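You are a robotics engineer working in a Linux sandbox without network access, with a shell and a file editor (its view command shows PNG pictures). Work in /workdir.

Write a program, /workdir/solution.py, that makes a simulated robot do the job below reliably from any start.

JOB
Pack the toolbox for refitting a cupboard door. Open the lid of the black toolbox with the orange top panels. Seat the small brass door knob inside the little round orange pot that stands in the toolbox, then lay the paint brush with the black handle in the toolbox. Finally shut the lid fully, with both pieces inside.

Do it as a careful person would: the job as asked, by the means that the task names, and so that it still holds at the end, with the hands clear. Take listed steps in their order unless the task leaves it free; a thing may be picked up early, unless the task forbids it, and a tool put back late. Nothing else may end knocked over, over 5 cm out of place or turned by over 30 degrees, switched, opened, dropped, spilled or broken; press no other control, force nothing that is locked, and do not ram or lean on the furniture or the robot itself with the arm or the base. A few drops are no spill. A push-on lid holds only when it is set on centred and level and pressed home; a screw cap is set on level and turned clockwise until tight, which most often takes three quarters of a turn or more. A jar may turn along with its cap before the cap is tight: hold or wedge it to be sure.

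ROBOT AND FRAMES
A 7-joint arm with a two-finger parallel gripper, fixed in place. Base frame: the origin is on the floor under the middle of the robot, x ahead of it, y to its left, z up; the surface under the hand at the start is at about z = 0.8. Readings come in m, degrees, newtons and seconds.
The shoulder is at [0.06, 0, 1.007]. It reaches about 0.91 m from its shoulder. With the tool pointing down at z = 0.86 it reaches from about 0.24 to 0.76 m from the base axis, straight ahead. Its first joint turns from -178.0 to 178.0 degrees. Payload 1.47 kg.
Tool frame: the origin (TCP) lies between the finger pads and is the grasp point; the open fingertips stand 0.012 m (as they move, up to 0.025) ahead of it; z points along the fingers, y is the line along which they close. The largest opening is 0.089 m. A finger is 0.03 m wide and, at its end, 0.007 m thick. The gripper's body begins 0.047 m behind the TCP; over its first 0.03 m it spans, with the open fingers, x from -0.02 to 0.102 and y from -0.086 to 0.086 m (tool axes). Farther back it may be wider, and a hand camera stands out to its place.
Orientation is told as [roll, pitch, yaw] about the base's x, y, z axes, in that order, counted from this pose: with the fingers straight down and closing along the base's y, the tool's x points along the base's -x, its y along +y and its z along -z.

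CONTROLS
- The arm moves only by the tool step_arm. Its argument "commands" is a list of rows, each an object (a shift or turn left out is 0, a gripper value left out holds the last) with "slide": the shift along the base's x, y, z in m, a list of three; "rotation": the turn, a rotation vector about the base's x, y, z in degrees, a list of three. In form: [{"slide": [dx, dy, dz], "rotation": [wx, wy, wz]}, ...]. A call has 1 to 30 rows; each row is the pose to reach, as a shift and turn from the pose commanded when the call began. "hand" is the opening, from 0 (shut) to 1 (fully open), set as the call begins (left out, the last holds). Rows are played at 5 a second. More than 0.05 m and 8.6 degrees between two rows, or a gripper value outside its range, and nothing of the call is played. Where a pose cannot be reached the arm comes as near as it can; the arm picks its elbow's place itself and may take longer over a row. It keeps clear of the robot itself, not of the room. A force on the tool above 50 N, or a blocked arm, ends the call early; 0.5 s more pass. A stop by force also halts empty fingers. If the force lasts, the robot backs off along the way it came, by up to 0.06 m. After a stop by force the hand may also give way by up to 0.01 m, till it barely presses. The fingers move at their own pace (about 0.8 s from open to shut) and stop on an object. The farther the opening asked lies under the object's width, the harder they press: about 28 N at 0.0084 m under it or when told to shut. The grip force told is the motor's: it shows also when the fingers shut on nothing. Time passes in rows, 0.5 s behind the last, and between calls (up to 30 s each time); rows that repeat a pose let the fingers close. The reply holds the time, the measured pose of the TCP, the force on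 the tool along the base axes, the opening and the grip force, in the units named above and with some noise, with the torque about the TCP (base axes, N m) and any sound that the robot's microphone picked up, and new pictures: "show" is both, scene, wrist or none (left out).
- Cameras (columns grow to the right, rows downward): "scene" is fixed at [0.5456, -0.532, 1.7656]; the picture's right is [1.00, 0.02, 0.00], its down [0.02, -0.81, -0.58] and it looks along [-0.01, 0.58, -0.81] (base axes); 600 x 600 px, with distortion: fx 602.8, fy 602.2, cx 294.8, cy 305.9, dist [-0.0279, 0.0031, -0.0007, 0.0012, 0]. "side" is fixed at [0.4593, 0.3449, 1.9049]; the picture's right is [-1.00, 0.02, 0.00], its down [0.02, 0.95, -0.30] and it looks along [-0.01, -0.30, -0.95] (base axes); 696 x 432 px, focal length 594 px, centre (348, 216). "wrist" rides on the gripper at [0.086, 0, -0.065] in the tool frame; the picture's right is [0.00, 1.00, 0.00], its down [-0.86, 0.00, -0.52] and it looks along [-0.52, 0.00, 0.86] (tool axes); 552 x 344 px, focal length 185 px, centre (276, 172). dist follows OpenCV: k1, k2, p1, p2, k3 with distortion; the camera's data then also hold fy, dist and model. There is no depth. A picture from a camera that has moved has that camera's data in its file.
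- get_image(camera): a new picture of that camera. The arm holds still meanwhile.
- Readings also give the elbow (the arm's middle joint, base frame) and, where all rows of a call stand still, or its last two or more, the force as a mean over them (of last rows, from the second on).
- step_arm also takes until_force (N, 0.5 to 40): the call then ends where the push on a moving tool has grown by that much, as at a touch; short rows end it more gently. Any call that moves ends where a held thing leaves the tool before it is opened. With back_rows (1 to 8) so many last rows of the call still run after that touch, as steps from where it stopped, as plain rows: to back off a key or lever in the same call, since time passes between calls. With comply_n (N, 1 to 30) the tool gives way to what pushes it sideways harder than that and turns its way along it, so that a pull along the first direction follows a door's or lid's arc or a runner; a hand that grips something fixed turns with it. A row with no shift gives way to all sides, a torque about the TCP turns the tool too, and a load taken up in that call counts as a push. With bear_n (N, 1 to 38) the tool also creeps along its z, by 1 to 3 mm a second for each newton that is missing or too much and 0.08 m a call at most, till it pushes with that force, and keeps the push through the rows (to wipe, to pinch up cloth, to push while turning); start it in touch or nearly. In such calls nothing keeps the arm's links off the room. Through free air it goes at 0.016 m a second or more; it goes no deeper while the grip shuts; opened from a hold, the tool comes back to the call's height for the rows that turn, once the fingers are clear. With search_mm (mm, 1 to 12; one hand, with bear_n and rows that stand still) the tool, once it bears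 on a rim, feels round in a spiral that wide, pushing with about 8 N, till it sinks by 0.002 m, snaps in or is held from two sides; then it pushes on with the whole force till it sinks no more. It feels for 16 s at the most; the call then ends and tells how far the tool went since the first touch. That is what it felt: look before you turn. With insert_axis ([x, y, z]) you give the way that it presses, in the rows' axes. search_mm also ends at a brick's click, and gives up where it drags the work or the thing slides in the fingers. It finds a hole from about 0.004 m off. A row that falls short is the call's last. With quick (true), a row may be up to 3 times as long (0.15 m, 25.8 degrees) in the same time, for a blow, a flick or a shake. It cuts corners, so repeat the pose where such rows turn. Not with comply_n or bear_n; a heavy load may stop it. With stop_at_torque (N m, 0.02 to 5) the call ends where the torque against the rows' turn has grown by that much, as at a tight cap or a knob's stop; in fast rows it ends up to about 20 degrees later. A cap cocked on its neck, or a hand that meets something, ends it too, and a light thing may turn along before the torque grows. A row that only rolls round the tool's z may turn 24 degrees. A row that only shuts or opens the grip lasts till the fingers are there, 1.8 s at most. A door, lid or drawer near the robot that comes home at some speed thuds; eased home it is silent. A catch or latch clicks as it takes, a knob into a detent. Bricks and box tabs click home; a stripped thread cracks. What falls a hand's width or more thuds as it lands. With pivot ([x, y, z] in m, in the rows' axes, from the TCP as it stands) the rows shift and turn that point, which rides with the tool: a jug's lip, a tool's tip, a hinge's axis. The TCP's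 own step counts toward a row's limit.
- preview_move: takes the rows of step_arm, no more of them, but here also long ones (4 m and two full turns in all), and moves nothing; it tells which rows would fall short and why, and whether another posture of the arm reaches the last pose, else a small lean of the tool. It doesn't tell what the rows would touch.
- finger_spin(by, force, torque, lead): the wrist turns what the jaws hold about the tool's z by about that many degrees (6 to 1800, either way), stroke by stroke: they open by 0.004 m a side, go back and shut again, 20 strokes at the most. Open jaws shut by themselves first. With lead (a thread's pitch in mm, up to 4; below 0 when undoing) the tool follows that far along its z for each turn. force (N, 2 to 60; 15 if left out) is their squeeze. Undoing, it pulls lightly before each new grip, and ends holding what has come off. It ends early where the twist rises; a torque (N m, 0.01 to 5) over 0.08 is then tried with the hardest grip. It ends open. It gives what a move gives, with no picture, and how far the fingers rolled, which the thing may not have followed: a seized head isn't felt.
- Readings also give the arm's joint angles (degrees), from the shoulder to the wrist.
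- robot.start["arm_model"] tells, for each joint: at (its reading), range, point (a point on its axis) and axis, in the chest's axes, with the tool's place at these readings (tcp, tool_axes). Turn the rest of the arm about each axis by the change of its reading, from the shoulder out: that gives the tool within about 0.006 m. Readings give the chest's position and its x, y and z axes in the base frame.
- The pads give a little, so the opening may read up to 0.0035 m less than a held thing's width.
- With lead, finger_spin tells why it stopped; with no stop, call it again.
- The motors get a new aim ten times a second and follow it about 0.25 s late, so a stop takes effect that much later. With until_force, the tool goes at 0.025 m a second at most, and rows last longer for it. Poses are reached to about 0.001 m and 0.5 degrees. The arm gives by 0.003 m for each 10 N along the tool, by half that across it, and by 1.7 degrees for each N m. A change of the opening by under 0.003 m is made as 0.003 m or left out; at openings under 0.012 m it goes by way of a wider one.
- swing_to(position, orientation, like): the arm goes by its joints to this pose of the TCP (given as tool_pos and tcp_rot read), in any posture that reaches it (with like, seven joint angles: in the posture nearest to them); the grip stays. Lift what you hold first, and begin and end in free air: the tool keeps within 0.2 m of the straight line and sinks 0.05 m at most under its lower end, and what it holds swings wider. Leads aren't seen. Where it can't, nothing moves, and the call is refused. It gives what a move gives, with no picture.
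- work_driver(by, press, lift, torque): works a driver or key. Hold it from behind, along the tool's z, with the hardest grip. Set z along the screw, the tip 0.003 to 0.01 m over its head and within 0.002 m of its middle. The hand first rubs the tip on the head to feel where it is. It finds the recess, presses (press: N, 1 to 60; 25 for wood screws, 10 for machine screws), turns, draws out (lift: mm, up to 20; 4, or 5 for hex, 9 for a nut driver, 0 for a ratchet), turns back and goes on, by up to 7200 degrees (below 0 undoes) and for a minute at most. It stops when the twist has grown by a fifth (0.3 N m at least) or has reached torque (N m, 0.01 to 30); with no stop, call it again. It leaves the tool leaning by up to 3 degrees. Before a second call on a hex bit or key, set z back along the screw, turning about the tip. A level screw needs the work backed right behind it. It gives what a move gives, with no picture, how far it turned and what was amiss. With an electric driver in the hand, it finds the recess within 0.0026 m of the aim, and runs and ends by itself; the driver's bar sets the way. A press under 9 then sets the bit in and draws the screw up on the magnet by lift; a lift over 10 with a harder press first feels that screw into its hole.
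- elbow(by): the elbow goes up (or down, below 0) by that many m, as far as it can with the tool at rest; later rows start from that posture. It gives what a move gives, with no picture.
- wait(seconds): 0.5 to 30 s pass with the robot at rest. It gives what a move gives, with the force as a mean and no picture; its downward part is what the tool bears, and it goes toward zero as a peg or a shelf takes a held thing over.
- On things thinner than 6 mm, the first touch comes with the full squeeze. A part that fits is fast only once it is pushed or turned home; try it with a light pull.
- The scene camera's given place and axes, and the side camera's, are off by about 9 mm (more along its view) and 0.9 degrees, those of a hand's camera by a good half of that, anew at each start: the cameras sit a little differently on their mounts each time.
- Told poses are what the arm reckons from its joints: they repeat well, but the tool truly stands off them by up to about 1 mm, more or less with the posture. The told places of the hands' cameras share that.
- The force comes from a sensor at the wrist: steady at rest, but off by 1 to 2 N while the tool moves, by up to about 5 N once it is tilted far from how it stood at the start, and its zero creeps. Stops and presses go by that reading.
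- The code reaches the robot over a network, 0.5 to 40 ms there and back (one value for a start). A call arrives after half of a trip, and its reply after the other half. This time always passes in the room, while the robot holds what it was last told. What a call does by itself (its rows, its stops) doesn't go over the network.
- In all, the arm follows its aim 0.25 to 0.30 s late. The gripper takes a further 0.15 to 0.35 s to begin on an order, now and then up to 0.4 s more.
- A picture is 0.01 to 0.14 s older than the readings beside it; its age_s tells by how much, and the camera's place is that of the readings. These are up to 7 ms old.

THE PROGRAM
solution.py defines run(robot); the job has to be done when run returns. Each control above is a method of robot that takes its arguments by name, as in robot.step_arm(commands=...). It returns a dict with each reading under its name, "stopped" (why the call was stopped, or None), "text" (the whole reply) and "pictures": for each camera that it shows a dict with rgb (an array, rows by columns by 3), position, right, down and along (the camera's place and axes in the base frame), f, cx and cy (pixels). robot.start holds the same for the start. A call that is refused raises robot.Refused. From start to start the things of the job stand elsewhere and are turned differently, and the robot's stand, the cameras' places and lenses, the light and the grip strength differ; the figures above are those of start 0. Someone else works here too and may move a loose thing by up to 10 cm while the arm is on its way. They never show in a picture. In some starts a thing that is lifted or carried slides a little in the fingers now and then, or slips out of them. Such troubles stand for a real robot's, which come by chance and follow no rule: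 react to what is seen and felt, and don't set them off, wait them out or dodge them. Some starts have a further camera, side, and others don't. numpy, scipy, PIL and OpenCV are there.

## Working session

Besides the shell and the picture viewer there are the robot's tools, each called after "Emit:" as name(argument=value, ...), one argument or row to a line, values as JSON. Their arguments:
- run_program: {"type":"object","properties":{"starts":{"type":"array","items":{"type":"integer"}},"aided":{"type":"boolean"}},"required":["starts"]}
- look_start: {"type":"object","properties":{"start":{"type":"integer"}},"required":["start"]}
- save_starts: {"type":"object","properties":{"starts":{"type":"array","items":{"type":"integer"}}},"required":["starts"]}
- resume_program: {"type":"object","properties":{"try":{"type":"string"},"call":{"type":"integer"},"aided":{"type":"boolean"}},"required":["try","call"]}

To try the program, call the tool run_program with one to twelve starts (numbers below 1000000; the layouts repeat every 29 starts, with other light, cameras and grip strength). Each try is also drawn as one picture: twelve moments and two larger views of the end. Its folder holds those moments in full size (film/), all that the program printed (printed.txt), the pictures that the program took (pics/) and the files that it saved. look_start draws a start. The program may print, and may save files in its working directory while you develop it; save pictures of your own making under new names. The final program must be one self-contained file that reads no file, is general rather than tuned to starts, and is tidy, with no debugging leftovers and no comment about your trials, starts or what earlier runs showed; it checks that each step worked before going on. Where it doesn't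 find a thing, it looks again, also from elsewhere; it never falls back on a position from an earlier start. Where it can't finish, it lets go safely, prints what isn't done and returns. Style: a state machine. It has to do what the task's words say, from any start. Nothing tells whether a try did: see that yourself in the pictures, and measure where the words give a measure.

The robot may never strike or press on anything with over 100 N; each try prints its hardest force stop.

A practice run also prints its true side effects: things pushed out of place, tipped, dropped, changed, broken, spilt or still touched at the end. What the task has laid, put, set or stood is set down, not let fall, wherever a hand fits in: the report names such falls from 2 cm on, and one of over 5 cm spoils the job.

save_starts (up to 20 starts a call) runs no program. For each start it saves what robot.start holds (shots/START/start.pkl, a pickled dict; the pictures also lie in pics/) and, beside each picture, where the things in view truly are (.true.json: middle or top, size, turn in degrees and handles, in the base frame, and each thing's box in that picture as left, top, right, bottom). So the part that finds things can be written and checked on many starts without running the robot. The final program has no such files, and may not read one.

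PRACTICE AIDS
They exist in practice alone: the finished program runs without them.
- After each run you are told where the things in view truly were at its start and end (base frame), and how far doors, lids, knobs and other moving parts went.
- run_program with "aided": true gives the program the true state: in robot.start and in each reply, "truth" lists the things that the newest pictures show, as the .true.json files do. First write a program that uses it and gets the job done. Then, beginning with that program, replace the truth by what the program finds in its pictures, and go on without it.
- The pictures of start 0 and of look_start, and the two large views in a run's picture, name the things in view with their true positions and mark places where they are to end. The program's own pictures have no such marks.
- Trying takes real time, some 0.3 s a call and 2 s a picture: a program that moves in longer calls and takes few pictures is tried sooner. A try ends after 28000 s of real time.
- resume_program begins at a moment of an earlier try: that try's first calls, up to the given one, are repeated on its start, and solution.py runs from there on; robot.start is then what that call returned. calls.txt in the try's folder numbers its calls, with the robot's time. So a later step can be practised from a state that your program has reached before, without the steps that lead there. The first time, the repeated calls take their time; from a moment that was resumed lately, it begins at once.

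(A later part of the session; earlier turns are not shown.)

```bash
cd /workdir/my; cat src/c_arm.py src/h_plan.py
```

```text
# ---------------------------------------------------------------- pictures

class View:
    """A picture from the hand camera, with the camera's pose corrected by its measured mounting error."""

    def __init__(self, picture, reading):
        self.rgb = np.asarray(picture["rgb"]).astype("f4")
        self.told_place = np.array(picture["position"], float)
        u, _, v = np.linalg.svd(np.column_stack([picture[k] for k in ("right", "down", "along")]))
        self.told_axes = u @ v
        self.focal = picture["f"]
        self.middle = np.array([picture["cx"], picture["cy"]], float) - 0.5
        self.mount(np.zeros(6))
        self.visible = self.past_the_hand(reading)

    def mount(self, error):
        self.place = self.told_place + self.told_axes @ error[:3]
        self.axes = self.told_axes @ Rotation.from_rotvec(error[3:]).as_matrix()

    def project(self, points):
        local = (points - self.place) @ self.axes
        return self.middle + self.focal * local[..., :2] / np.maximum(local[..., 2:], 1e-3)

    def past_the_hand(self, reading):
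        """Mask of the pixels that the gripper does not cover."""
        opening, axes = max(reading["width"], 0), tool_axes(reading)
        tip, (out, back) = fingertip(opening), knuckle(opening)
        mask = np.ones(self.rgb.shape[:2], "u1")
        finger = [(x, opening / 2 + y, tip - z) for x, y, z in zip(*combinations([-.016, .016], [0, .012], [0, .04]))]
        link = [(x, y, z) for x in (-.012, .012) for y, z in ((opening / 2, tip - .035), (out + .002, back + .004),
                                                               (opening / 2 + .02, tip - .035), (out, -.08), (0, -.05))]
        palm = list(zip(*combinations([-.02, .03], [-.052, .052], [-.046, -.08])))
        for part in (finger, link, palm):
            for side in (1, -1):
                pixels = self.project(reading["tool_pos"] + (np.array(part) * [1, side, 1]) @ axes.T)
                cv2.fillConvexPoly(mask, cv2.convexHull(pixels.clip(-3000, 3000).astype("i4")), 0)
        return cv2.erode(mask, np.ones((15, 15), "u1"))

    def masked(self, corners, inside):
        """A copy of the view that shows only what is inside, or else outside, the convex outline of these points."""
        view, depth = copy.copy(self), (corners - self.place) @ self.axes[:, 2]
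        covered = np.zeros_like(self.visible)
        if (depth > 0.02).sum() > 2:
            outline = self.project(corners[depth > 0.02]).clip(-3000, 3000).astype("i4")
            cv2.fillConvexPoly(covered, cv2.convexHull(outline), 1)
        view.visible = self.visible * (covered == inside)
        return view

    def without(self, corners):
        return self.masked(corners, False)

    def sample(self, points, image=None):
        """Values of the picture at a 2-D array of points in the room, and which of them are in view."""
        pixels = self.project(points).astype("f4")
        values = cv2.remap(self.rgb if image is None else image, pixels, None, cv2.INTER_LINEAR,
                           borderMode=cv2.BORDER_REPLICATE)
        return values, cv2.remap(self.visible, pixels, None, cv2.INTER_NEAREST) > 0


# ---------------------------------------------------------------- driving the arm

HAND_DOWN = np.diag([-1.0, 1.0, -1.0])
LONGEST_LEG = rad([28, 14, 18, 22, 25, 22, 45])


def tool_axes(reading):
    return Rotation.from_euler("xyz", reading["tcp_rot"], degrees=True).as_matrix() @ HAND_DOWN


class Arm:
    """The robot's controls in terms of absolute poses."""

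    def __init__(self, robot, room):
        self.robot, self.room = robot, room
        self.mount_error = np.zeros(6)
        self.load, self.knocked = None, False
        self.note(robot.start)

    def note(self, reading, aim=None):
        """Takes in a reply. The next rows count from the aim if the tool got there, else from where it is."""
        self.reading = reading
        self.q = rad(reading["joint angles"])
        self.opening = max(reading["width"], 0.0)
        self.tcp = np.array(reading["tool_pos"], float)
        self.stopped = reading.get("stopped")
        self.blocked = "blocked" in (self.stopped or "")
        if self.blocked:
            self.knocked, self.room.doubt = True, min(self.room.doubt + 0.02, 0.04)
        arrived = aim is not None and not self.stopped and np.linalg.norm(aim[0] - self.tcp) < 0.01
        self.place, self.axes = aim if arrived else (self.tcp, tool_axes(reading))
        return arrived

    def follow(self, poses, step=0.03, angle=7.0, **options):
        """Moves the tool straight from pose to pose; tells whether it arrived."""
        rows, (place, axes) = [], (self.place, self.axes)
        for goal, goal_axes in poses:
            spin = Rotation.from_matrix(goal_axes @ axes.T).as_rotvec()
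            count = int(max(np.linalg.norm(goal - place) / step, np.linalg.norm(spin) / rad(angle)) + 0.999) or 1
            rows += [(place + t * (goal - place), turn(spin, t) @ axes) for t in np.arange(1, count + 1) / count]
            place, axes = goal, goal_axes
        for first in range(0, len(rows), 30):
            part = rows[first:first + 30]
            commands = [{"slide": (p - self.place).tolist(),
                         "rotation": Rotation.from_matrix(a @ self.axes.T).as_rotvec(degrees=True).tolist()}
                        for p, a in part]
            if not self.note(self.robot.step_arm(commands=commands, **options), part[-1]):
                return False
        return True

    def move(self, place, axes=None, **options):
        return self.follow([(np.asarray(place, float), self.axes if axes is None else axes)], **options)

    def withdraw(self, place, step):
        """Moves straight to a place; where a link is blocked, the elbow is moved aside. Tells whether it got there."""
        for nudge in (0.03, -0.06, 0.0):
            if self.move(place, step=step) or np.linalg.norm(self.tcp - place) < 0.012:
                return True
            if self.blocked and nudge:
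                self.note(self.robot.elbow(by=nudge))
        return False

    def set_opening(self, opening):
        reading = self.robot.step_arm(commands=[{}], hand=float(np.clip(opening / FULL_OPENING, 0, 1)))
        self.note(reading, (self.place, self.axes))
        return self.opening

    def holds(self, width):
        """Whether something is still between the fingers; after a stop they are given time to shut."""
        return (self.robot.wait(seconds=0.8)["width"] if self.stopped else self.opening) > width / 2

    def swing(self, goal):
        """One short move in joint space; where the robot refuses it, the tool is led there if that is clear too."""
        _, _, place, axes = forward(goal)
        orientation = Rotation.from_matrix(axes @ HAND_DOWN).as_euler("xyz", degrees=True)
        try:
            reading = self.robot.swing_to(position=place.tolist(), orientation=orientation.tolist(),
                                          like=np.degrees(goal).tolist())
            self.note(reading, (place, axes))
        except self.robot.Refused:
            log('refused', np.degrees(self.q).round(1).tolist(), np.degrees(goal).round(1).tolist())
            poses = list(zip(*forward(np.linspace(self.q, goal, 5)[1:])[2:]))
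            arguments = {"opening": self.opening, "load": self.load, "close": True}
            if not can_follow(self.room, self.q, [(place[None], axes[None], arguments) for place, axes in poses]):
                raise Setback("the arm cannot take the planned way")
            self.follow(poses)
        if self.stopped:
            raise Setback("the arm was stopped on its way: %s" % self.stopped)

    def off_posture(self, q):
        centres, _ = ball_centres(np.array([q, self.q]), hand_balls(self.opening))
        return np.linalg.norm(centres[0] - centres[1], axis=1).max()

    def travel(self, goal):
        """Takes the arm to a posture along a clear route, in short legs; if it strays, the route is planned afresh."""
        for _ in range(5):
            routes = (route(self.room, self.q, goal, self.opening, self.load, gap) for gap in (0.025, 0.012, 0.004))
            waypoints = next(filter(None, routes), None)
            if waypoints is None:
                raise Setback("no clear route for the arm")
            legs, last = [], self.q
            for point in waypoints:
                count = int(np.max(np.abs(point - last) / LONGEST_LEG)) + 1
                legs += list(np.linspace(last, point, count + 1)[1:])
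                last = point
            for leg in legs:
                self.swing(leg)
                log('    leg', '%.3f' % self.off_posture(leg), np.degrees(leg).round().tolist(), np.degrees(self.q - leg).round().tolist()) if self.off_posture(leg) > 0.03 else 0
                if self.off_posture(leg) > 0.055:
                    break
            else:
                return
        raise Setback("the arm did not take the planned posture")

    def photo(self):
        """A picture from the hand camera, with the gripper and what it holds masked out."""
        view = View(self.robot.get_image(camera="wrist")["pictures"]["wrist"], self.reading)
        view.mount(self.mount_error)
        if self.load is None:
            return view
        ball = rings((0.5, -0.9), (1, 0), (0.5, 0.9))
        return view.without(self.tcp + np.vstack([row[:3] + row[3] * ball for row in self.load]) @ self.axes.T)

    def look(self, target, distance, headings=range(0, 360, 30), surface=np.eye(3)):
        """Takes a picture of a point from about that distance, with open fingers.

        surface holds the axes of the face to look down on; the headings, in degrees, count from its x.
        """
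        heading, pitch, roll, scale = combinations(rad(headings), rad([-30, -15, 0, 15, 30, 45]), rad([0, -20, 20]),
                                                   [1, 1.3])
        sight = surface @ hand_frame(heading, pitch, roll)
        axes = sight @ turn([0, 1, 0], CAMERA_LEAN - rad(15))
        camera = target - distance * scale[:, None] * sight[..., 2]
        cost = 3 * (1 + sight[..., 2] @ surface[:, 2]) + scale
        rays = np.linspace(0.1, 1, 25)[:, None, None] * (camera - target)
        cost += 3 * ((self.room.box.distances(target + rays)[0] < 0.02) & (rays @ surface[:, 2] > 0.05)).any(0)
        stations = [(camera - apply(axes, CAMERA_PLACE), axes, {"opening": FULL_OPENING, "load": self.load})]
        found = motions(self.room, stations, cost, self.q, enough=0.05, swivels=(0,))
        if not found:
            raise Setback("no pose to look from")
        self.travel(found[0][1][0])
        if self.load is None and self.opening < FULL_OPENING - 0.005:
            self.set_opening(FULL_OPENING)
        return self.photo()


# ---------------------------------------------------------------- ways to work the lid

HANDLE_OPENING = 0.027
HANDLE_DEPTH = fingertip(HANDLE_THICKNESS) - 0.010
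STAND_OFF = 0.035
LEANS = rad([-30, -15, 0, 15, 30, 42, 54, 64])
SWIVELS = (0, 35, -35, 70, -70)


def handle_pose(box, grip, back=0.0):
    """Tool pose on the handle. grip: shift along the bar, side of the camera, lean along the bar, and the lean
    across it with the lid shut and open; between those the bar rolls in the fingers."""
    shift, side, along, shut, opened = grip
    axes = box.lid_axes() @ turn([1, 0, 0], shut + (opened - shut) * box.lid / LID_OPEN) @ hand_frame(side, along)
    bar = box.on_lid(HANDLE + np.multiply.outer(shift, [1, 0, 0]))
    return bar - (HANDLE_DEPTH + back) * axes[..., 2], axes


def handle_station(box, grips, back=0.0, opening=HANDLE_OPENING):
    return (*handle_pose(box, grips, back), {"opening": opening, "box": box, "close": True, "on_handle": True})


def handle_stations(boxes, grips):
    """Stations for taking the handle, leading it through these poses of the toolbox and letting go."""
    return ([handle_station(boxes[0], grips, back) for back in (STAND_OFF, 0)]
            + [handle_station(box, grips, 0, HANDLE_THICKNESS) for box in boxes[1:-1]]
            + [handle_station(boxes[-1], grips, back) for back in (0, STAND_OFF)])


def plan_swing(room, now=None):
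    """Ways to swing the lid from where it stands, best first: a grip on the handle and the posture before it."""
    grips = np.array(combinations([0, -0.025, 0.025], [0, np.pi], LEANS, rad([-45, -25, 0, 25, 45]),
                                  rad([-20, 0, 20, 35, 45, 54])))
    shift, _, along, shut, opened = grips
    cost = 6 * np.abs(shift) + 0.5 * along ** 2 + 0.3 * (shut ** 2 + opened ** 2) + 0.25 * np.abs(opened - shut)
    boxes = [room.box.with_lid(lid) for lid in np.linspace(LID_OPEN, 0, 6)]
    stations = [handle_station(boxes[0], grips)] + handle_stations(boxes, grips)
    return [(grips[:, index], track[1 if room.box.lid else -1])
            for index, track, _ in motions(room, stations, cost, now, SWIVELS)]


# ---------------------------------------------------------------- ways to slide the toolbox

SLIDE_STEP = np.array([0.016, 0.016, rad(5)])
TWIST = rad(18)


def awkwardness(poses):
    """How far box poses lie, in degrees, outside those that let the arm reach round the lid and all of the floor.

    The lid must not open straight away from the robot, nor stand straight between it and the box.
    """
    offset = poses[:, :2] - SHOULDER[:2]
    distance = np.linalg.norm(offset, axis=1)
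    hinge = np.degrees(np.abs(wrap(poses[:, 2] + np.pi / 2 - np.arctan2(offset[:, 1], offset[:, 0]))))
    least = np.interp(distance, [0.35, 0.5, 0.6, 0.7, 0.8], [30, 52, 66, 76, 90])
    most = np.interp(distance, [0.5, 0.6, 0.75, 0.8], [170, 138, 128, 115])
    return np.maximum(np.maximum(least - hinge, hinge - most), 0) + 300 * np.maximum(np.abs(distance - 0.54) - 0.2, 0)


def slide_tree(box, clearance, depth):
    """Poses that the box can be slid to without touching anything or leaving the bench.

    Returns a lattice of poses, the cost of getting to each, and the pose that each is best reached from.
    """
    index = np.indices((29, 29, 53)).reshape(3, -1).T
    poses, start = box.pose() + (index - [14, 14, 26]) * SLIDE_STEP, len(index) // 2
    x, y = combinations(np.linspace(-1, 1, 29), np.linspace(-1, 1, 17))
    edge = np.column_stack([x * HALF_LENGTH, y * HALF_WIDTH, 0 * x])[np.maximum(np.abs(x), np.abs(y)) == 1]
    gap = read_map(clearance, place_points(poses, edge)).min(1)
    support = read_map(depth, place_points(poses, np.array([[0, 0, 0], [0, 0.05, 0]]))).min(1)
    free = (gap > min(0.006, gap[start] - 0.002)) & (support > min(0.08, support[start] - 0.002))
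    toll = 1 + 3 * ramp(gap, 0.03, 0.0) ** 2
    links = []
    for step in np.indices((3, 3, 3)).reshape(3, -1).T[:13] - 1:
        a = np.flatnonzero(free & ((index + step >= 0) & (index + step <= index[-1])).all(1))
        b = a + step @ [29 * 53, 53, 1]
        length = np.linalg.norm(step * SLIDE_STEP * SLIDE_SCALE) * (toll[a] + toll[b]) / 2
        links.append(np.column_stack([length, a, b])[free[b]])
< truncated lines 287-389 >
...it__(self, parkings):
        self.thing, self.near, self.doubted = None, np.array([0.55, 0.0, BENCH]), np.zeros(3)
        self.stowed = self.abandoned = False
        self.fetches, self.parkings_left = 0, parkings
        self.failed = []

    def untried(self, moves):
        """The moves, with those that are like one that failed put last."""
        return sorted(moves, key=lambda move: move.cost + 2 * sum(map(move.resembles, self.failed)))

    def crowded(self, room, reach):
        return read_map(distance_map(SHOULDER, room.heights > LOW_THINGS), self.thing.points()).min() < reach

    def plan_pick(self, room, places=None, now=None):
        """The best way to take the piece, or None; given places, it has to suit one of them.

        Where a mapped thing stands too close, the fingers may feel their way down beside it.
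        """
        moves = self.untried(self.picks(room, self.thing, places, now))
        if (not moves or room.tolls and moves[0].cost > 5) and self.crowded(room, 0.03):
            moves = self.untried(moves + self.picks(room.softened(self.thing.points(), 0.04), self.thing, places, now))
        return moves[0] if moves else None

    def attitudes(self, grasp):
        """Ways to stand the piece as it is held, best first: the thing, and the tool's place and axes on it."""
        return [(self.thing, grasp.place, grasp.axes)]

    def plan_parking(self, room, bench, clearance, grasp, now, uses=None):
        """A way to put the piece, so held, on a bare part of the bench where it can be taken for one of these uses.

        If none are given, it is to go into the open toolbox next.
        """
        later = room if uses else room.with_box(room.box.with_lid(LID_OPEN))
        clearance = np.minimum(clearance, distance_map(SHOULDER, bench.cords | (room.box.footprint_distance(GRID) < 0.015)))
        spots = GRID[::3, ::3][(bench.bare & (bench.depth > 0.04) & (np.abs(GRID_RADIUS - 0.55) < 0.25))[::3, ::3]]
        index, spin = combinations(np.arange(len(spots)), rad(np.arange(0, 360, 20)))
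        poses, places = np.column_stack([spots[index, :2], spin]), uses or self.places(later)
        for thing, place, axes in self.attitudes(grasp):
            points = place_points(poses, thing.points()[::4] - thing.place)
            gap = np.minimum(read_map(clearance, points), read_map(bench.depth, points) - 0.015).min(1)
            free, gap = poses[gap > 0.012], gap[gap > 0.012]
            place = place_points(free, (place - thing.place + (BENCH + 0.001) * UP)[None])[:, 0]
            axes = turn(UP, free[:, 2]) @ axes
            cost = (ramp(gap, 0.05, 0.0) + 2 * ramp(later.box.distances(place + 0.2 * UP)[0], 0.22, 0.0)
                    + 8 * np.maximum(np.abs(np.linalg.norm((place - SHOULDER)[:, :2], axis=1) - 0.5) - 0.12, 0)
                    + np.linalg.norm(place - grasp.place, axis=1))
            moves, chosen = reaches(room, place, axes, grasp.opening, pick_lift(BENCH, axes), cost, now, pose=free), []
            for move in self.untried(moves):
                if len(chosen) < 16 and not any(move.resembles(other, 0.07) for other in chosen):
                    move.thing = thing.moved([*move.pose[:2], BENCH], move.pose[2])
                    move.cost += min([pick.cost for pick in self.picks(later, move.thing, places, None)] + [np.inf])
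                    chosen.append(move)
            chosen = [move for move in self.untried(chosen) if np.isfinite(move.cost)]
            if chosen:
                return chosen[0]
        return None


class KnobPiece(Piece):
    name, widths, slack = "the knob", (0.024, 0.049), 0.012
    find = staticmethod(find_knob)

    def recheck(self, first, second, box, grey):
        """How far the knob lies off its place in a second view; None if it has gone."""
        seen = find_knob(second, self.thing.place, 0.03, box, grey)
        if seen is None or seen.upright != self.thing.upright or np.linalg.norm(seen.place - self.thing.place) > 0.012:
            return None
        return seen.place - self.thing.place

    def picks(self, room, knob, places, now):
        """Ways to take the knob by its head or, if it lies, by either end; leaning in from the head's end stands it up."""
        asides = [0.009] if knob.upright else [0.009, 0.014, 0.02, 0.026]
        facing, pitch, roll, aside = combinations(rad(np.arange(0, 360, 15)), PITCHES, rad([0, -12, 12, -24, 24]),
                                                  np.r_[0, asides, np.negative(asides)])
        heading = facing + (knob.heading or 0)
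        axes = hand_frame(heading, pitch, roll)
        cost = 0.5 * pitch ** 2 + 0.3 * np.maximum(-pitch, 0) + 12 * roll ** 2 + 120 * np.abs(aside)
        if knob.upright:
            point, opening = (KNOB_HEAD - 0.005 * bool(self.failed)) * UP, 0.056
            cost += 0 if places is None else mismatch_cost(places, pitch, 2.0)
        else:
            point, opening = KNOB_WIDTH / 2 * UP + 0.004 * level(knob.heading), 0.06
            rights = (np.cos(facing) > 0.99) & (pitch < rad(-15)) | (np.cos(facing) < -0.99) & (pitch > rad(50))
            cost += 3 * ~rights + 3 * np.sin(2 * facing) ** 2
        depth = np.minimum((point[2] - 0.002 - tip_drop(axes, KNOB_WIDTH)) / -axes[:, 2, 2], 0.007)
        pinch = knob.place + point + aside[:, None] * level(heading)
        place = pinch - (fingertip(KNOB_WIDTH) - depth)[:, None] * axes[..., 2]
        if not knob.upright:
            ends = (knob.place + point + np.outer([0.007, -0.02], level(knob.heading)) - place[:, None]) @ axes
            on_pads = (np.abs(ends[..., 0]) < 0.0125) & (ends[..., 2] < fingertip(KNOB_WIDTH) - 0.002)
            cost[~on_pads.any(1)] = np.inf
        options = [(opening, cost)]
        if room.tolls:
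            options.append((KNOB_WIDTH + 0.012, np.where(knob.upright | (np.sin(2 * facing) ** 2 < 0.3), cost + 1, np.inf)))
        lift = pick_lift(knob.place[2], axes)
        return [move for width, price in options for move in reaches(room, place, axes, width, lift, price, now, pitch=pitch)]

    def attitudes(self, grasp):
        """A knob that has fallen over is stood up again if the grip allows that; a little tilt rights itself."""
        knob, stood = self.thing, []
        for tilt in [] if knob.upright or abs(grasp.axes[:, 1] @ level(knob.heading)) > 0.3 else rad([90, 76]):
            spin = turn(np.cross(level(knob.heading), UP), tilt)
            grip, axes = 0.018 * UP + spin @ (grasp.place - knob.place - KNOB_WIDTH / 2 * UP), spin @ grasp.axes
            if grip[2] + fingertip(KNOB_WIDTH) * axes[2, 2] - tip_drop(axes, KNOB_WIDTH) > -0.004:
                stood.append((Round(KNOB, knob.place), knob.place + grip, axes))
        return stood + super().attitudes(grasp)

    def places(self, room, grasp=None, now=None):
        """Ways to hold the knob in the pot's mouth. As long as the pot has not been seen, either end of the box will do."""
        ends = [-0.6 * HALF_LENGTH, 0.6 * HALF_LENGTH] if room.pot is None else [room.pot.place[0]]
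        x, heading, pitch, roll = combinations(ends, room.box.yaw + rad(np.arange(0, 360, 15)), PITCHES,
                                               rad([0, -10, 10, -20, 20]))
        pot = room.box.to_base(np.column_stack([x, 0 * x + (0 if room.pot is None else room.pot.place[1]), 0 * x + FLOOR]))
        axes, tip = hand_frame(heading, pitch, roll), fingertip(KNOB_WIDTH)
        middle = apply(axes, 0.004 * UP if grasp is None else grasp.load[0, :3] * [1, 0, 1] - tip * UP)
        tips = pot - middle * [1, 1, 0] + (POT_HEIGHT + 0.002 + tip_drop(axes, KNOB_WIDTH + 0.006))[:, None] * UP
        cost = 1.5 * pitch ** 2 + 5 * roll ** 2 + (0 if grasp is None else 4 * (pitch - grasp.pitch) ** 2)
        return reaches(room, tips - tip * axes[..., 2], axes, KNOB_WIDTH + 0.006, 0.125 * UP, cost, now, pitch=pitch)


class PotPiece(Piece):
    """A pot that lies on its side is taken by its two ends, tilted past its tipping point and let down on its base."""
    name, widths, slack = "the pot", (0.036, 0.05), 0.012
    REACH = fingertip(POT_HEIGHT) + 0.011

    def picks(self, room, pot, places, now):
        side, pitch = combinations(rad([90, -90]), PITCHES)
        axes = hand_frame(pot.heading + side, pitch)
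        cost = pitch ** 2 + [min([move.cost for move in places if move.side == s] + [np.inf]) for s in side]
        place = pot.place + POT_RADIUS * UP - self.REACH * axes[..., 2]
        return reaches(room.without_pot(), place, axes, POT_HEIGHT + 0.02, 0.15 * UP, cost, now, side=side)

    def places(self, room, grasp=None, now=None):
        """Ways to tip the pot over so that it comes to stand as near to where it lay as there is room."""
        room, shifts = room.without_pot(), np.arange(-0.04, 0.041, 0.008)
        x, y, heading, tilt = combinations(shifts, shifts, rad(np.arange(0, 360, 15)), rad([44, 52, 60]))
        spot, tilted = room.pot.place + np.column_stack([x, y, 0 * x]), turn(UP, heading) @ turn([0, -1, 0], tilt)
        middle = spot + POT_RADIUS * level(heading) + apply(tilted, [POT_HEIGHT / 2, 0, POT_RADIUS])
        held = middle[:, None] + np.swapaxes(tilted @ (POT - POT_HEIGHT / 2 * UP)[:, ::-1].T, 1, 2)
        spare = room.floor_spare(np.concatenate([held, spot[:, None] + POT], 1))
        sides = rad([90, -90]) if grasp is None else [grasp.side]
        index, side, pitch = combinations(np.flatnonzero(spare > 0.002), sides, PITCHES[:-2])
        axes = room.box.axes @ tilted[index] @ hand_frame(side, pitch)
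        cost = (30 * np.hypot(x, y) + 3 * (rad(60) - tilt) + ramp(spare, 0.012, 0))[index] + pitch ** 2
        place = room.box.to_base(middle[index]) - self.REACH * axes[..., 2]
        return reaches(room, place, axes, POT_HEIGHT + 0.008, -0.17 * axes[..., 2], cost, now, side=side)


class BrushPiece(Piece):
    name, widths, slack = "the brush", (0.01, 0.027), 0.022
    find = staticmethod(find_brush)
    GRIPS = list(zip(*combinations([-0.035, -0.06, -0.085], [0, np.pi])))
    WIDTH, RELEASE = 0.021, 0.027

    def recheck(self, first, second, box, grey):
        return np.zeros(3) if looks_the_same(first, second, self.thing) else None

    def picks(self, room, brush, places, now):
        """Ways to take the brush by its handle; a grip is a place along the brush and the side of the camera."""
        grip, pitch, roll = combinations(range(len(self.GRIPS)), PITCHES, rad([0, -8, 8, -16, 16, -24, 24, -32, 32]))
        along, side = np.array(self.GRIPS)[grip].T
        axes = hand_frame(brush.yaw + side, pitch, roll)
        depth = (BRUSH_THICKNESS / 2 - 0.001 - tip_drop(axes, self.RELEASE)) / -axes[:, 2, 2]
        point = brush.place + along[:, None] * brush.axes[:, 0] + BRUSH_THICKNESS / 2 * UP
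        place = point - (fingertip(self.WIDTH) - depth)[:, None] * axes[..., 2]
        cost = 0.8 * pitch ** 2 + 8 * roll ** 2 + 8 * (along.max() - along)
        for i in range(len(self.GRIPS) if places is not None else 0):
            cost[grip == i] += mismatch_cost([move for move in places if move.grip == i], pitch[grip == i], 8.0)
        lift = pick_lift(brush.place[2], axes)
        return reaches(room, place, axes, 0.034, lift, cost, now, grip=grip, pitch=pitch, depth=depth)

    def places(self, room, grasp=None, now=None):
        """Ways to lay the brush on the box's floor, as it is held or else with any grip."""
        if grasp is None:
            return [move for grip in range(len(self.GRIPS)) for move in self.lays(room, grip, PITCHES, 0.004, 0.0, now)]
        changes = rad([0, -10, 10, -20, 20, -34, 34])
        return self.lays(room, grasp.grip, grasp.pitch + changes, grasp.depth, 8 * changes ** 2, now)

    def lays(self, room, grip, pitches, depth, pitch_cost, now):
        (along, side), (beds, spare) = self.GRIPS[grip], brush_beds(room)
        bed, which, roll = combinations(range(len(beds)), range(len(pitches)), rad([0, -7, 7, -14, 14, -21, 21]))
        yaw, pitch = room.box.yaw + beds[bed, 2], pitches[which]
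        axes = hand_frame(yaw + side, pitch, roll)
        height = np.maximum(BRUSH_THICKNESS / 2 + 0.02 * np.abs(roll), tip_drop(axes, self.RELEASE) - depth * axes[:, 2, 2])
        point = room.box.to_base(beds[bed] * [1, 1, 0]) + along * level(yaw) + (FLOOR + height)[:, None] * UP
        place = point - (fingertip(self.WIDTH) - depth) * axes[..., 2]
        cost = (0.5 * pitches ** 2 + pitch_cost)[which] + 3 * roll ** 2 + 1.5 * ramp(spare[bed], 0.018, 0) ** 2
        return reaches(room, place, axes, self.RELEASE, 0.145 * UP, cost, now, pitch=pitch, grip=np.full_like(bed, grip))

    def strokes(self, room, bench, knob):
        """Ways to sweep a knob from beyond reach nearer with the side of the brush's head, held level."""
        grip, pitch, roll, slant, length = combinations(
            range(len(self.GRIPS)), np.union1d(PITCHES, -PITCHES), rad([0, -12, 12]),
            rad(np.outer([1, -1], [12, 18, 25, 35, 50])), [0.1, 0.055])
        along, side = np.array(self.GRIPS)[grip].T
        yaw = np.arctan2(knob.place[1], knob.place[0] - SHOULDER[0]) + slant
        middle = knob.place - 0.075 * level(yaw) - 0.056 * level(yaw + np.sign(slant) * np.pi / 2)
        sweep, axes = length[:, None] * level(yaw + np.sign(slant) * rad(110)), hand_frame(yaw + side, pitch, roll)
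        tips = middle + along[:, None] * level(yaw) + (0.004 + tip_drop(axes, self.WIDTH))[:, None] * UP
        outline = place_points(np.column_stack([middle[:, :2], yaw]), brush_outline())
        swept = np.concatenate([outline + share * sweep[:, None] for share in (0, 0.5, 1, 1.4)], 1)
        tall = (room.heights > LOW_THINGS) & (GRID_RADIUS < 0.9) | (room.box.footprint_distance(GRID) < 0)
        free, clearance = read_map(distance_map(SHOULDER, tall), swept).min(1) > 0.01, bench.clearance([])
        cost = 4 * (1 - np.abs(slant)) + 10 * roll ** 2 + 60 * (length.max() - length) + np.where(free, 0, np.inf)
        cost += 3 * ramp(read_map(clearance, knob.place + 0.8 * sweep), 0.04, 0)
        cost += 2 * (read_map(clearance, swept) < 0).mean(1)
        cost += ramp(read_map(bench.depth, knob.place + sweep), 0.04, 0)
        place, arguments = tips - fingertip(self.WIDTH) * axes[..., 2], {"opening": self.WIDTH, "close": True}
        stations = [(place + shift, axes, arguments) for shift in (0, sweep, sweep + 0.07 * UP, 0.07 * UP)]
        return [Move(room, stations, *found, grip=grip, pitch=pitch, sweep=sweep, leeway=0 * pitch)
                for found in motions(room, stations, cost)]


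def brush_beds(room):
    """Poses in the box's frame where the brush lies free on the floor, and their room to spare."""
    beds = np.column_stack(combinations(np.arange(-0.075, 0.076, 0.025), np.arange(-0.064, 0.065, 0.004),
                                        rad(np.add.outer([0, 180], [0, -7, 7, -15, 15, -25, 25]))))
    spare = room.floor_spare(place_points(beds, brush_outline() + (FLOOR + 0.015) * UP))
    return beds[spare > 0.005], spare[spare > 0.005]
```

```bash
cd /workdir/my; cat src/j_job.py
```

```text
# ---------------------------------------------------------------- the job

SURVEY_ARCS = ((0.33, 1.25, 20, (-90, 66), 7), (0.62, 1.2, 28, (79, -77), 7), (0.42, 1.17, -2, (-70, 70), 5))
MOST_VISITS = {"survey": 3, "shut_lid": 8, "return_box": 7, "stow": 12, "park": 8, "recover": 24}


class Job:
    """State machine for the job: each state is a method that returns the next one, and a setback leads to recover."""

    def __init__(self, robot):
        self.room = Room()
        self.arm = Arm(robot, self.room)
        self.knob, self.brush, self.pot = KnobPiece(parkings=4), BrushPiece(parkings=5), PotPiece(parkings=0)
        self.grey = self.bench = self.piece = self.grasp = self.way_out = self.slide = None
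        self.inside, self.trails, self.visits = [], [], Counter()

    @property
    def box(self):
        return self.room.box

    def pending(self):
        return [piece for piece in (self.knob, self.brush) if not piece.stowed and not piece.abandoned]

    def loose(self):
        """The pieces that are known to lie about on the bench."""
        return [piece.thing for piece in (self.knob, self.brush) if piece.thing and not piece.stowed]

    def run(self):
        state = self.survey
        while state != self.finish:
            name = state.__name__
            self.visits[name] += 1
            if self.visits[name] > MOST_VISITS.get(name, 60):
                print("%s: given up after too many attempts" % name)
                break
            log('STATE', state.__name__)
            try:
                state = state()
            except (Setback, self.arm.robot.Refused) as setback:
                print("%s: %s" % (name, setback))
                log('SETBACK', name, setback)
                state = self.recover
            except Stuck as reason:
                print("%s: %s" % (name, reason))
                break
        self.finish()

    def choose(self):
        """Picks the next state from how things stand."""
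        if self.arm.knocked:
            return self.locate_box
        if self.box.lid and not self.inside and not (self.grasp and self.piece is self.pot):
            return self.inspect
        if self.grasp:
            return self.stow if self.box.lid else self.park
        self.piece = next(iter(self.pending()), None)
        if not self.box.lid:
            return self.prepare if self.piece else self.return_box if self.trails else self.finish
        if self.piece is self.knob and not self.room.pot.upright:
            return self.fetch_pot
        return self.fetch if self.piece else self.shut_lid

    def recover(self):
        """Gets the hand clear after a setback, feels what it still holds, and has the toolbox looked at again."""
        arm = self.arm
        if self.grasp and not arm.holds(self.piece.widths[0]):
            self.piece.near, self.piece.thing = arm.tcp * [1, 1, 0] + BENCH * UP, None
            self.grasp = arm.load = None
        self.back_out()
        self.inside = []
        if self.bench is None:
            return self.survey
        return self.choose if self.grasp or self.box.lid else self.locate_box

    def finish(self):
        """Lets go of whatever is still held, and tells what is not done."""
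        arm = self.arm
        if self.grasp:
            arm.move(arm.place * [1, 1, 0] + (BENCH + 0.03) * UP, until_force=4)
            arm.set_opening(self.grasp.opening)
            arm.move(arm.place + 0.13 * UP, until_force=10)
        undone = ["%s is not packed" % piece.name for piece in (self.knob, self.brush) if not piece.stowed]
        undone += ["the lid is not shut"] * bool(self.box and self.box.lid)
        undone += ["the toolbox is not back in its place"] * bool(self.trails)
        print("Not done: %s." % ", ".join(undone) if undone else "The toolbox is packed and shut.")

    # ------------------------------------------------------------ looking

    def survey(self):
        """Photographs the bench from three arcs above it, finds the toolbox and maps the other things."""
        arm, views = self.arm, []
        side, shift = (1 if arm.tcp[1] < 0 else -1), (0, 14, -14)[self.visits["survey"] - 1]
        for radius, height, pitch, span, count in SURVEY_ARCS:
            for azimuth in rad(np.linspace(*span, count) + shift)[::side]:
                place = SHOULDER * [1, 1, 0] + radius * level(azimuth) + height * UP
                _, q = postures(place[None], hand_frame(azimuth, rad(pitch))[None], (0,))
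                if len(q):
                    arm.travel(q[np.abs(q[:, 6]).argmin()])
                    views.append(arm.photo())
        box = find_shut_box(views)
        if box is not None:
            box, arm.mount_error = fit_box(views, box, arm.mount_error)
        if box is None:
            raise Setback("the toolbox was not found")
        self.room.box = box
        close = self.look_at_lid(box)
        fitted, arm.mount_error = fit_box(views + close, box, arm.mount_error)
        box = self.room.box = facing_right_way(views + close, fitted or box)
        self.grey = np.nanmedian(mosaic(views, box.on_lid(lid_samples()[1])[None])[0], 0)
        around, middle = past_the_box(views, box), np.array([0.3, 0, BENCH])
        self.knob.thing = spot_knob(around, middle, 0.9, self.grey)
        self.brush.thing = next(iter(brush_candidates(around, middle, 0.9, self.grey)), None)
        self.room.set_heights(map_heights(views, box, self.knob.thing, self.grey))
        self.bench = Bench(views, box, self.loose(), self.room.heights, self.grey)
        return self.choose

    def look_at_lid(self, box):
        return [self.arm.look(box.on_lid(HANDLE * [0, 0.8, 0.7]), 0.27, headings, box.lid_axes())
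                for headings in ([90, -90, 60, -60, 120, -120], [35, -35, 145, -145, 0, 180])]

    def locate_box(self):
        """Measures where the toolbox stands and whether its lid is open or shut."""
        self.arm.knocked, self.inside = False, []
        for lid in (self.box.lid, LID_OPEN - self.box.lid):
            views = self.look_at_lid(self.box.with_lid(lid))
            box = search_panels(views, self.box.with_lid(lid))
            box = box and fit_box(views, box, free_lid=True)[0]
            log('located', box and (box.pose() - self.box.pose(), np.degrees(box.lid)))
            if box is not None:
                ajar, self.room.box = not lid and box.lid > rad(2), box.with_lid(lid)
                if not lid:
                    self.room.box = facing_right_way(views, self.box, 2.0)
                return self.open_lid if ajar else self.choose
        raise Setback("the toolbox does not show where it was")

    def inspect(self):
        """Looks into the open toolbox: where the pot and the other things lie, and which pieces are in."""
        box, room = self.box, self.room
        views = [self.arm.look(box.to_base([x, -0.01, FLOOR]), 0.3) for x in (-0.09, 0.09)]
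        pot = find_pot(views, box, self.grey)
        if pot is None:
            views += [self.arm.look(box.to_base([x, -0.01, FLOOR]), 0.26, [90, -90], box.axes) for x in (0.14, -0.14)]
            pot = find_pot(views, box, self.grey)
        if pot is None:
            self.visits["pot missing"] += 1
            if self.visits["pot missing"] < 4:
                return self.locate_box
            print("the pot was not found")
            self.knob.abandoned = self.brush.abandoned = True
            return self.finish if self.grasp else self.shut_lid
        room.pot = pot.moved(box.to_local(pot.place), -box.yaw)
        if not self.grasp:
            self.knob.stowed = pot.upright and knob_share(views, pot, self.grey) > 0.08
            self.brush.stowed = brush_in_box(views, box, self.grey)
        room.contents = find_contents(views, box, pot, self.grey)
        log('pot', room.pot.place, pot.upright, 'share', knob_share(views, pot, self.grey), 'brush', self.brush.stowed)
        self.inside = views
        return self.choose

    def search(self, piece):
        """Looks for a piece where it was last known, then ever farther off. Returns the view that shows it, or None."""
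        near = piece.near if piece.thing is None else piece.thing.place
        likely = (distance_map(near, self.bench.depth > 0) < 0.3) & (np.abs(GRID_RADIUS - 0.6) < 0.35)
        spots = GRID[::24, ::24][likely[::24, ::24]]
        spots = spots[np.argsort(np.linalg.norm(spots - near, axis=1))]
        for spot in [near, *spots[:24]]:
            for centred in (0.035, 0.07):
                try:
                    view = self.arm.look(spot + 0.02 * UP, 0.28)
                except Setback:
                    break
                piece.thing = piece.find(view, spot, 0.2, self.box, self.grey)
                log('search', piece.name, spot, piece.thing and (piece.thing.place, getattr(piece.thing, 'heading', None)))
                if piece.thing is None:
                    break
                if np.linalg.norm(piece.thing.place - spot) < centred:
                    return view
                spot = piece.thing.place
        piece.thing, piece.abandoned = None, True
        print("%s was not found" % piece.name)
        return None

    # ------------------------------------------------------------ making room to work

    def difficulty(self, box):
        """Cost of putting the harder piece in with the box standing so; infinite if any step is out of reach."""
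        shut, opened = (self.room.with_box(box.with_lid(lid)) for lid in (0.0, LID_OPEN))
        picks = (piece.plan_pick(shut if piece.parkings_left else opened) for piece in self.pending())
        if not plan_swing(shut) or not all(picks):
            return np.inf
        return max(min([move.cost for move in piece.places(opened)] + [np.inf]) for piece in self.pending())

    def better_place(self):
        """A course that slides the box to where the work is easier, if it needs that and there is one."""
        best, least = None, self.difficulty(self.box)
        if least > 2.2:
            for course in slide_courses(self.box, self.bench.clearance(self.loose()), self.bench.depth):
                cost = self.difficulty(Toolbox(*course[-1]))
                if cost < least - 0.3 and plan_drag(self.room, course, self.arm.q):
                    best, least = course, cost
                if least < 1.3:
                    break
        return best

    def prepare(self):
        """With the lid shut: decides whether the box or a piece has to be shifted before the lid is opened."""
        for piece in self.pending():
            if piece.thing is None:
                self.search(piece)
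            elif self.visits["prepare"] > 12 or not piece.plan_pick(self.room.with_box(Toolbox(9.0, 9.0, 0.0))):
                if piece is self.knob and self.visits["rake"] < 4 and self.brush.thing and not self.brush.stowed:
                    return self.rake
                piece.abandoned = True
                print("%s is out of reach" % piece.name)
        if not self.pending():
            return self.choose
        self.slide = self.better_place()
        if self.slide is not None:
            return self.slide_box
        opened = self.room.with_box(self.box.with_lid(LID_OPEN))
        for self.piece in self.pending():
            direct = self.piece.plan_pick(opened, self.piece.places(opened))
            log('direct', self.piece.name, direct and direct.cost)
            if self.piece.parkings_left and (direct is None or direct.cost > 4):
                grasp = self.piece.plan_pick(self.room)
                if grasp and self.parking(grasp):
                    return self.fetch
                self.piece.parkings_left = 0
                return self.prepare
        return self.open_lid

    def parking(self, grasp, uses=None):
        if not self.piece.parkings_left:
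            return None
        others = [thing for thing in self.loose() if thing is not self.piece.thing]
        return self.piece.plan_parking(self.room, self.bench, self.bench.clearance(others), grasp, self.arm.q, uses)

    def slide_box(self):
        self.trails.append([self.box.pose()])
        self.drag(self.slide, self.trails[-1])
        return self.locate_box

    def return_box(self):
        """Slides the box back the way it came."""
        trail = np.array(self.trails[-1])
        trail[:, 2] += self.box.yaw + wrap(trail[-1, 2] - self.box.yaw) - trail[-1, 2]
        distances = np.linalg.norm((trail - self.box.pose()) * SLIDE_SCALE, axis=1)
        if distances[0] < 0.02:
            self.trails.pop()
            return self.choose
        self.drag(np.vstack([self.box.pose(), trail[:max(distances.argmin(), 1)][::-1]]), [])
        return self.locate_box

    def drag(self, course, trail):
        """Leads the shut box along a course by its handle, and notes the poses reached in the trail.

        The box lags behind a turning hand; the handle then pries the fingers apart, which tells by how much.
        """
        arm = self.arm
        grip = self.take_handle(plan_drag(self.room, course, arm.q), with_twist(course))
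        log('drag', len(course), course[0], course[-1])
        snug, lead, start_axes = arm.set_opening(0), 0.0, tool_axes(arm.reading)
        yaw = course[0, 2]
        try:
            for pose in course[1:]:
                for _ in range(4):
                    lead = lead if (pose[2] - yaw) * lead > 0 and abs(pose[2] - yaw) > rad(1) else 0.0
                    self.room.box = Toolbox(*pose)
                    place, axes = handle_pose(self.box, grip)
                    if not arm.move(place, turn(UP, lead) @ axes, until_force=18):
                        raise Setback("the toolbox does not slide freely")
                    lag = np.arcsin(np.clip((arm.opening - snug) / 0.03, 0, 0.6)) * np.sign(-arm.reading["ft_torque"][2])
                    yaw = pose[2] + wrap(course[0, 2] + turn_about_up(tool_axes(arm.reading), start_axes) - lag - pose[2])
                    log('   ', np.degrees([pose[2], yaw, lead, lag]), arm.reading["ft_torque"])
                    lead += pose[2] - yaw
                    if abs(lead) > 2 * TWIST:
                        raise Setback("the toolbox does not turn")
                    if abs(pose[2] - yaw) < rad(3):
                        break
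                trail.append(pose)
        finally:
            self.room.box = Toolbox(*self.box.pose()[:2], yaw)
            arm.move(arm.place, handle_pose(self.box, grip)[1])
            self.release_handle()

    # ------------------------------------------------------------ the lid

    def back_out(self):
        """Withdraws the hand from close work."""
        if self.way_out is not None and not self.arm.withdraw(self.way_out, 0.015 if self.grasp else 0.03):
            raise Stuck("the hand cannot be withdrawn")
        self.way_out = None

    def take_handle(self, plans, boxes):
        """Takes the handle in a way that lets the arm lead it through these poses of the toolbox; returns the grip."""
        arm = self.arm
        arm.set_opening(HANDLE_OPENING)
        for grip, posture in plans[:6]:
            arm.travel(posture)
            log('grip', np.round(grip * [1000, 57.3, 57.3, 57.3, 57.3]), 'off', np.degrees(np.abs(arm.q - posture).max()).round())
            if can_follow(self.room, arm.q, handle_stations(boxes, grip[:, None])):
                break
        else:
            raise Setback("the arm cannot lead the handle all the way")
        self.way_out = arm.place
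        if not lid_in_place(arm.photo(), self.box):
            raise Setback("the handle is not where it was")
        if not arm.move(*handle_pose(self.box, grip), until_force=10):
            raise Setback("the fingers met something short of the handle")
        if abs(arm.set_opening(0.011) - HANDLE_THICKNESS) > 0.004:
            arm.set_opening(HANDLE_OPENING)
            raise Setback("the fingers missed the handle")
        return grip

    def release_handle(self):
        self.arm.set_opening(HANDLE_OPENING)
        self.way_out = self.arm.place - STAND_OFF * self.arm.axes[:, 2]
        self.back_out()

    def swing_lid(self, goal):
        """Swings the lid by its handle, easing it home; if it is held up on the way, it is taken back."""
        arm, box = self.arm, self.box
        angles = np.linspace(box.lid, goal, 21)
        grip = self.take_handle(plan_swing(self.room, arm.q), [box.with_lid(lid) for lid in angles])
        if not goal:
            angles = np.r_[angles[:-2], rad(np.linspace(8, -1, 21))]
        poses = [handle_pose(box.with_lid(lid), grip) for lid in angles]
        arrived = arm.follow(poses[1:], until_force=22)
        reached = np.argmin([np.linalg.norm(place - arm.tcp) for place, _ in poses])
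        arrived = arrived or abs(angles[reached] - goal) < rad(4) and not arm.blocked
        if not arrived and arm.opening > HANDLE_THICKNESS - 0.004:
            arm.follow(poses[reached::-1], until_force=22)
        else:
            self.room.box = box.with_lid(LID_OPEN * (angles[reached] > rad(80)))
        self.release_handle()
        self.inside = []
        if not arrived:
            raise Setback("the lid did not swing freely")

    def open_lid(self):
        self.swing_lid(LID_OPEN)
        return self.choose if lid_in_place(self.arm.photo(), self.box) else self.locate_box

    def shut_lid(self):
        try:
            self.swing_lid(0.0)
        except Setback as setback:
            print("shut_lid: %s" % setback)
            self.back_out()
        return self.locate_box

    # ------------------------------------------------------------ the pieces

    def fetch(self):
        """Takes the next piece. If the open lid is in the way of that, it is shut again to make room."""
        arm, piece = self.arm, self.piece
        places = piece.places(self.room) if self.box.lid else None
        if self.box.lid and not places:
            return self.shut_lid
        piece.fetches += 1
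        piece.abandoned = piece.fetches > 9
        view = None if piece.abandoned else self.search(piece)
        if view is None:
            return self.choose
        room = self.room
        if piece is self.knob and piece.thing.place[2] < FLOOR and piece.crowded(room, 0.05):
            room = room.with_toll(outline_toll(view, beyond_outline(view, piece.thing, self.grey), room.heights))
        move = piece.plan_pick(room, places, arm.q)
        if move is None:
            piece.abandoned = piece.thing.place[2] > BENCH
            return self.shut_lid if self.box.lid and not piece.abandoned else self.choose
        self.take(move, self.approach(move, view))
        return self.choose

    def rake(self):
        """Sweeps a knob that lies beyond reach nearer with the brush, which is first laid afresh if it lies awkwardly."""
        arm, knob, brush, self.piece = self.arm, self.knob, self.brush, self.brush
        strokes = brush.strokes(self.room, self.bench, knob.thing)
        view = self.search(brush) if strokes else None
        pick = view and (brush.plan_pick(self.room, strokes, arm.q) or brush.plan_pick(self.room, None, arm.q))
        if not pick:
            return self.choose
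        self.take(pick, self.approach(pick, view))
        stroke = next((move for move in strokes if (move.grip, move.pitch) == (pick.grip, pick.pitch)), None)
        if stroke is None:
            return self.park(strokes)
        log('rake', knob.thing.place, stroke.place, stroke.sweep, stroke.cost)
        arm.travel(stroke.posture)
        self.check_hold()
        knob.near, knob.thing, self.way_out = knob.thing.place + 0.7 * stroke.sweep, None, stroke.above
        arm.move(stroke.place - 0.008 * UP, stroke.axes, step=0.005, until_force=2.5)
        if arm.tcp[2] < stroke.place[2] + 0.02:
            arm.move(arm.place + 0.017 * UP)
            arm.move(arm.place + stroke.sweep, until_force=8)
            arm.move(arm.place - 0.3 * stroke.sweep)
        self.back_out()
        self.check_hold()
        return self.park

    def fetch_pot(self):
        """Takes the pot if it lies on its side, after a look at each end to tell its mouth from its base."""
        arm, box, room = self.arm, self.box, self.room
        piece = self.piece = self.pot
        ends = [room.pot.moved(box.to_base(room.pot.place), box.yaw + spin) for spin in (0, np.pi)]
        slopes = [turn(level(end.heading + np.pi / 2), rad(30)) for end in ends]
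        views = self.inside + [arm.look(ends[0].place + 0.04 * UP, 0.22, surface=slope) for slope in slopes]
        piece.thing = max(ends, key=lambda end: sum(hollowness(view, end) for view in into_the_box(views, box)))
        log('hollow', [[hollowness(view, end) for view in into_the_box(views, box)] for end in ends], np.degrees(piece.thing.heading - box.yaw))
        piece.fetches += 1
        move = piece.plan_pick(room, piece.places(room), arm.q)
        if move is None or piece.fetches > 4:
            print("the pot cannot be stood up")
            self.knob.abandoned = True
        else:
            self.hover(move)
            arm.set_opening(move.opening)
            self.take(move)
        return self.choose

    def hover(self, move):
        """Brings the hand above a move's place, and checks that the arm can go down from the posture that it took."""
        self.arm.travel(move.posture)
        if not can_follow(move.room, self.arm.q, move.stations):
            self.piece.failed.append(move)
            raise Setback("the arm would not stay clear on its way down")

    def approach(self, move, view):
        """Brings the hand above the piece and compares it with the earlier view; tells how far off it lies."""
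        arm, piece = self.arm, self.piece
        self.hover(move)
        arm.set_opening(move.opening)
        shift = piece.recheck(view, arm.photo(), self.box, self.grey)
        log('pick', piece.name, move.place, 'pitch/roll', np.degrees([move.pitch, np.arcsin(move.axes[2, 1])]), 'cost %.1f' % move.cost, getattr(move, 'grip', ''), shift)
        if shift is None and np.linalg.norm(piece.thing.place - piece.doubted) > 0.008:
            piece.doubted = piece.thing.place
            raise Setback("%s is not where it was" % piece.name)
        return 0 if shift is None else shift

    def take(self, move, shift=0):
        """Reaches down, shuts the fingers on the piece and lifts it."""
        arm, piece = self.arm, self.piece
        balls, move.thing, self.way_out = piece.thing.balls(), piece.thing, move.above
        move.load = np.column_stack([(balls[:, :3] - move.place) @ move.axes, balls[:, 3]])
        down = arm.move(move.place + shift, move.axes, until_force=6) or arm.tcp[2] < move.place[2] + 0.008
        if not down or not piece.widths[0] < arm.set_opening(0) < piece.widths[1]:
            arm.set_opening(move.opening)
            piece.failed.append(move)
            raise Setback("the fingers did not get hold of %s" % piece.name)
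        self.grasp, arm.load = move, move.load
        self.back_out()
        self.check_hold()

    def check_hold(self):
        if not self.arm.holds(self.piece.widths[0]):
            raise Setback("%s slipped out of the fingers" % self.piece.name)

    def set_down(self, move, must_touch=False):
        """Lowers the held piece, feeling for a touch, and lets go if it has got as low as it should."""
        arm, piece = self.arm, self.piece
        self.way_out = move.above
        if arm.move(move.place + 0.035 * UP, move.axes, until_force=8):
            arm.move(move.place - (0.018 if must_touch else 0.003) * UP, step=0.003, until_force=4)
        self.check_hold()
        log('short of place', arm.tcp - move.place)
        if arm.tcp[2] > move.place[2] + piece.slack or must_touch and not arm.stopped:
            piece.failed.append(move)
            raise Setback("%s did not come down where it should" % piece.name)
        arm.set_opening(arm.opening + 0.006)
        self.grasp = arm.load = None
        self.back_out()

    def stow(self):
        """Seats the knob in the pot, or puts the brush or the pot on the floor of the box."""
        arm, piece = self.arm, self.piece
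        moves = piece.untried(piece.places(self.room, self.grasp, arm.q))
        if not moves or piece is self.knob and not piece.thing.upright and self.parking(self.grasp):
            return self.park
        self.hover(moves[0])
        self.check_hold()
        pot = find_pot([arm.photo()], self.box, self.grey) if piece is self.knob else None
        shift = np.zeros(3) if pot is None else self.box.to_local(pot.place) - self.room.pot.place
        if np.linalg.norm(shift) > 0.008 and pot.upright:
            self.room.pot.place = self.room.pot.place + 0.7 * shift
            return self.stow
        log('stow', pot and shift, piece.name, getattr(moves[0], 'bed', ''), np.degrees(np.arcsin(moves[0].axes[2, :2])), 'cost %.1f' % moves[0].cost)
        self.set_down(moves[0])
        piece.near, piece.thing, self.inside = moves[0].place * [1, 1, 0] + FLOOR * UP, None, []
        return self.choose

    def park(self, uses=None):
        """Puts the held piece down where it will be easier to take."""
        piece = self.piece
        move = self.parking(self.grasp, uses) or self.grasp
        log('park', piece.name, move.place, move.cost)
        self.hover(move)
        self.check_hold()
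        self.set_down(move, must_touch=True)
        piece.thing, piece.parkings_left = move.thing, max(piece.parkings_left - 1, 0)
        return self.choose


def run(robot):
    Job(robot).run()
```

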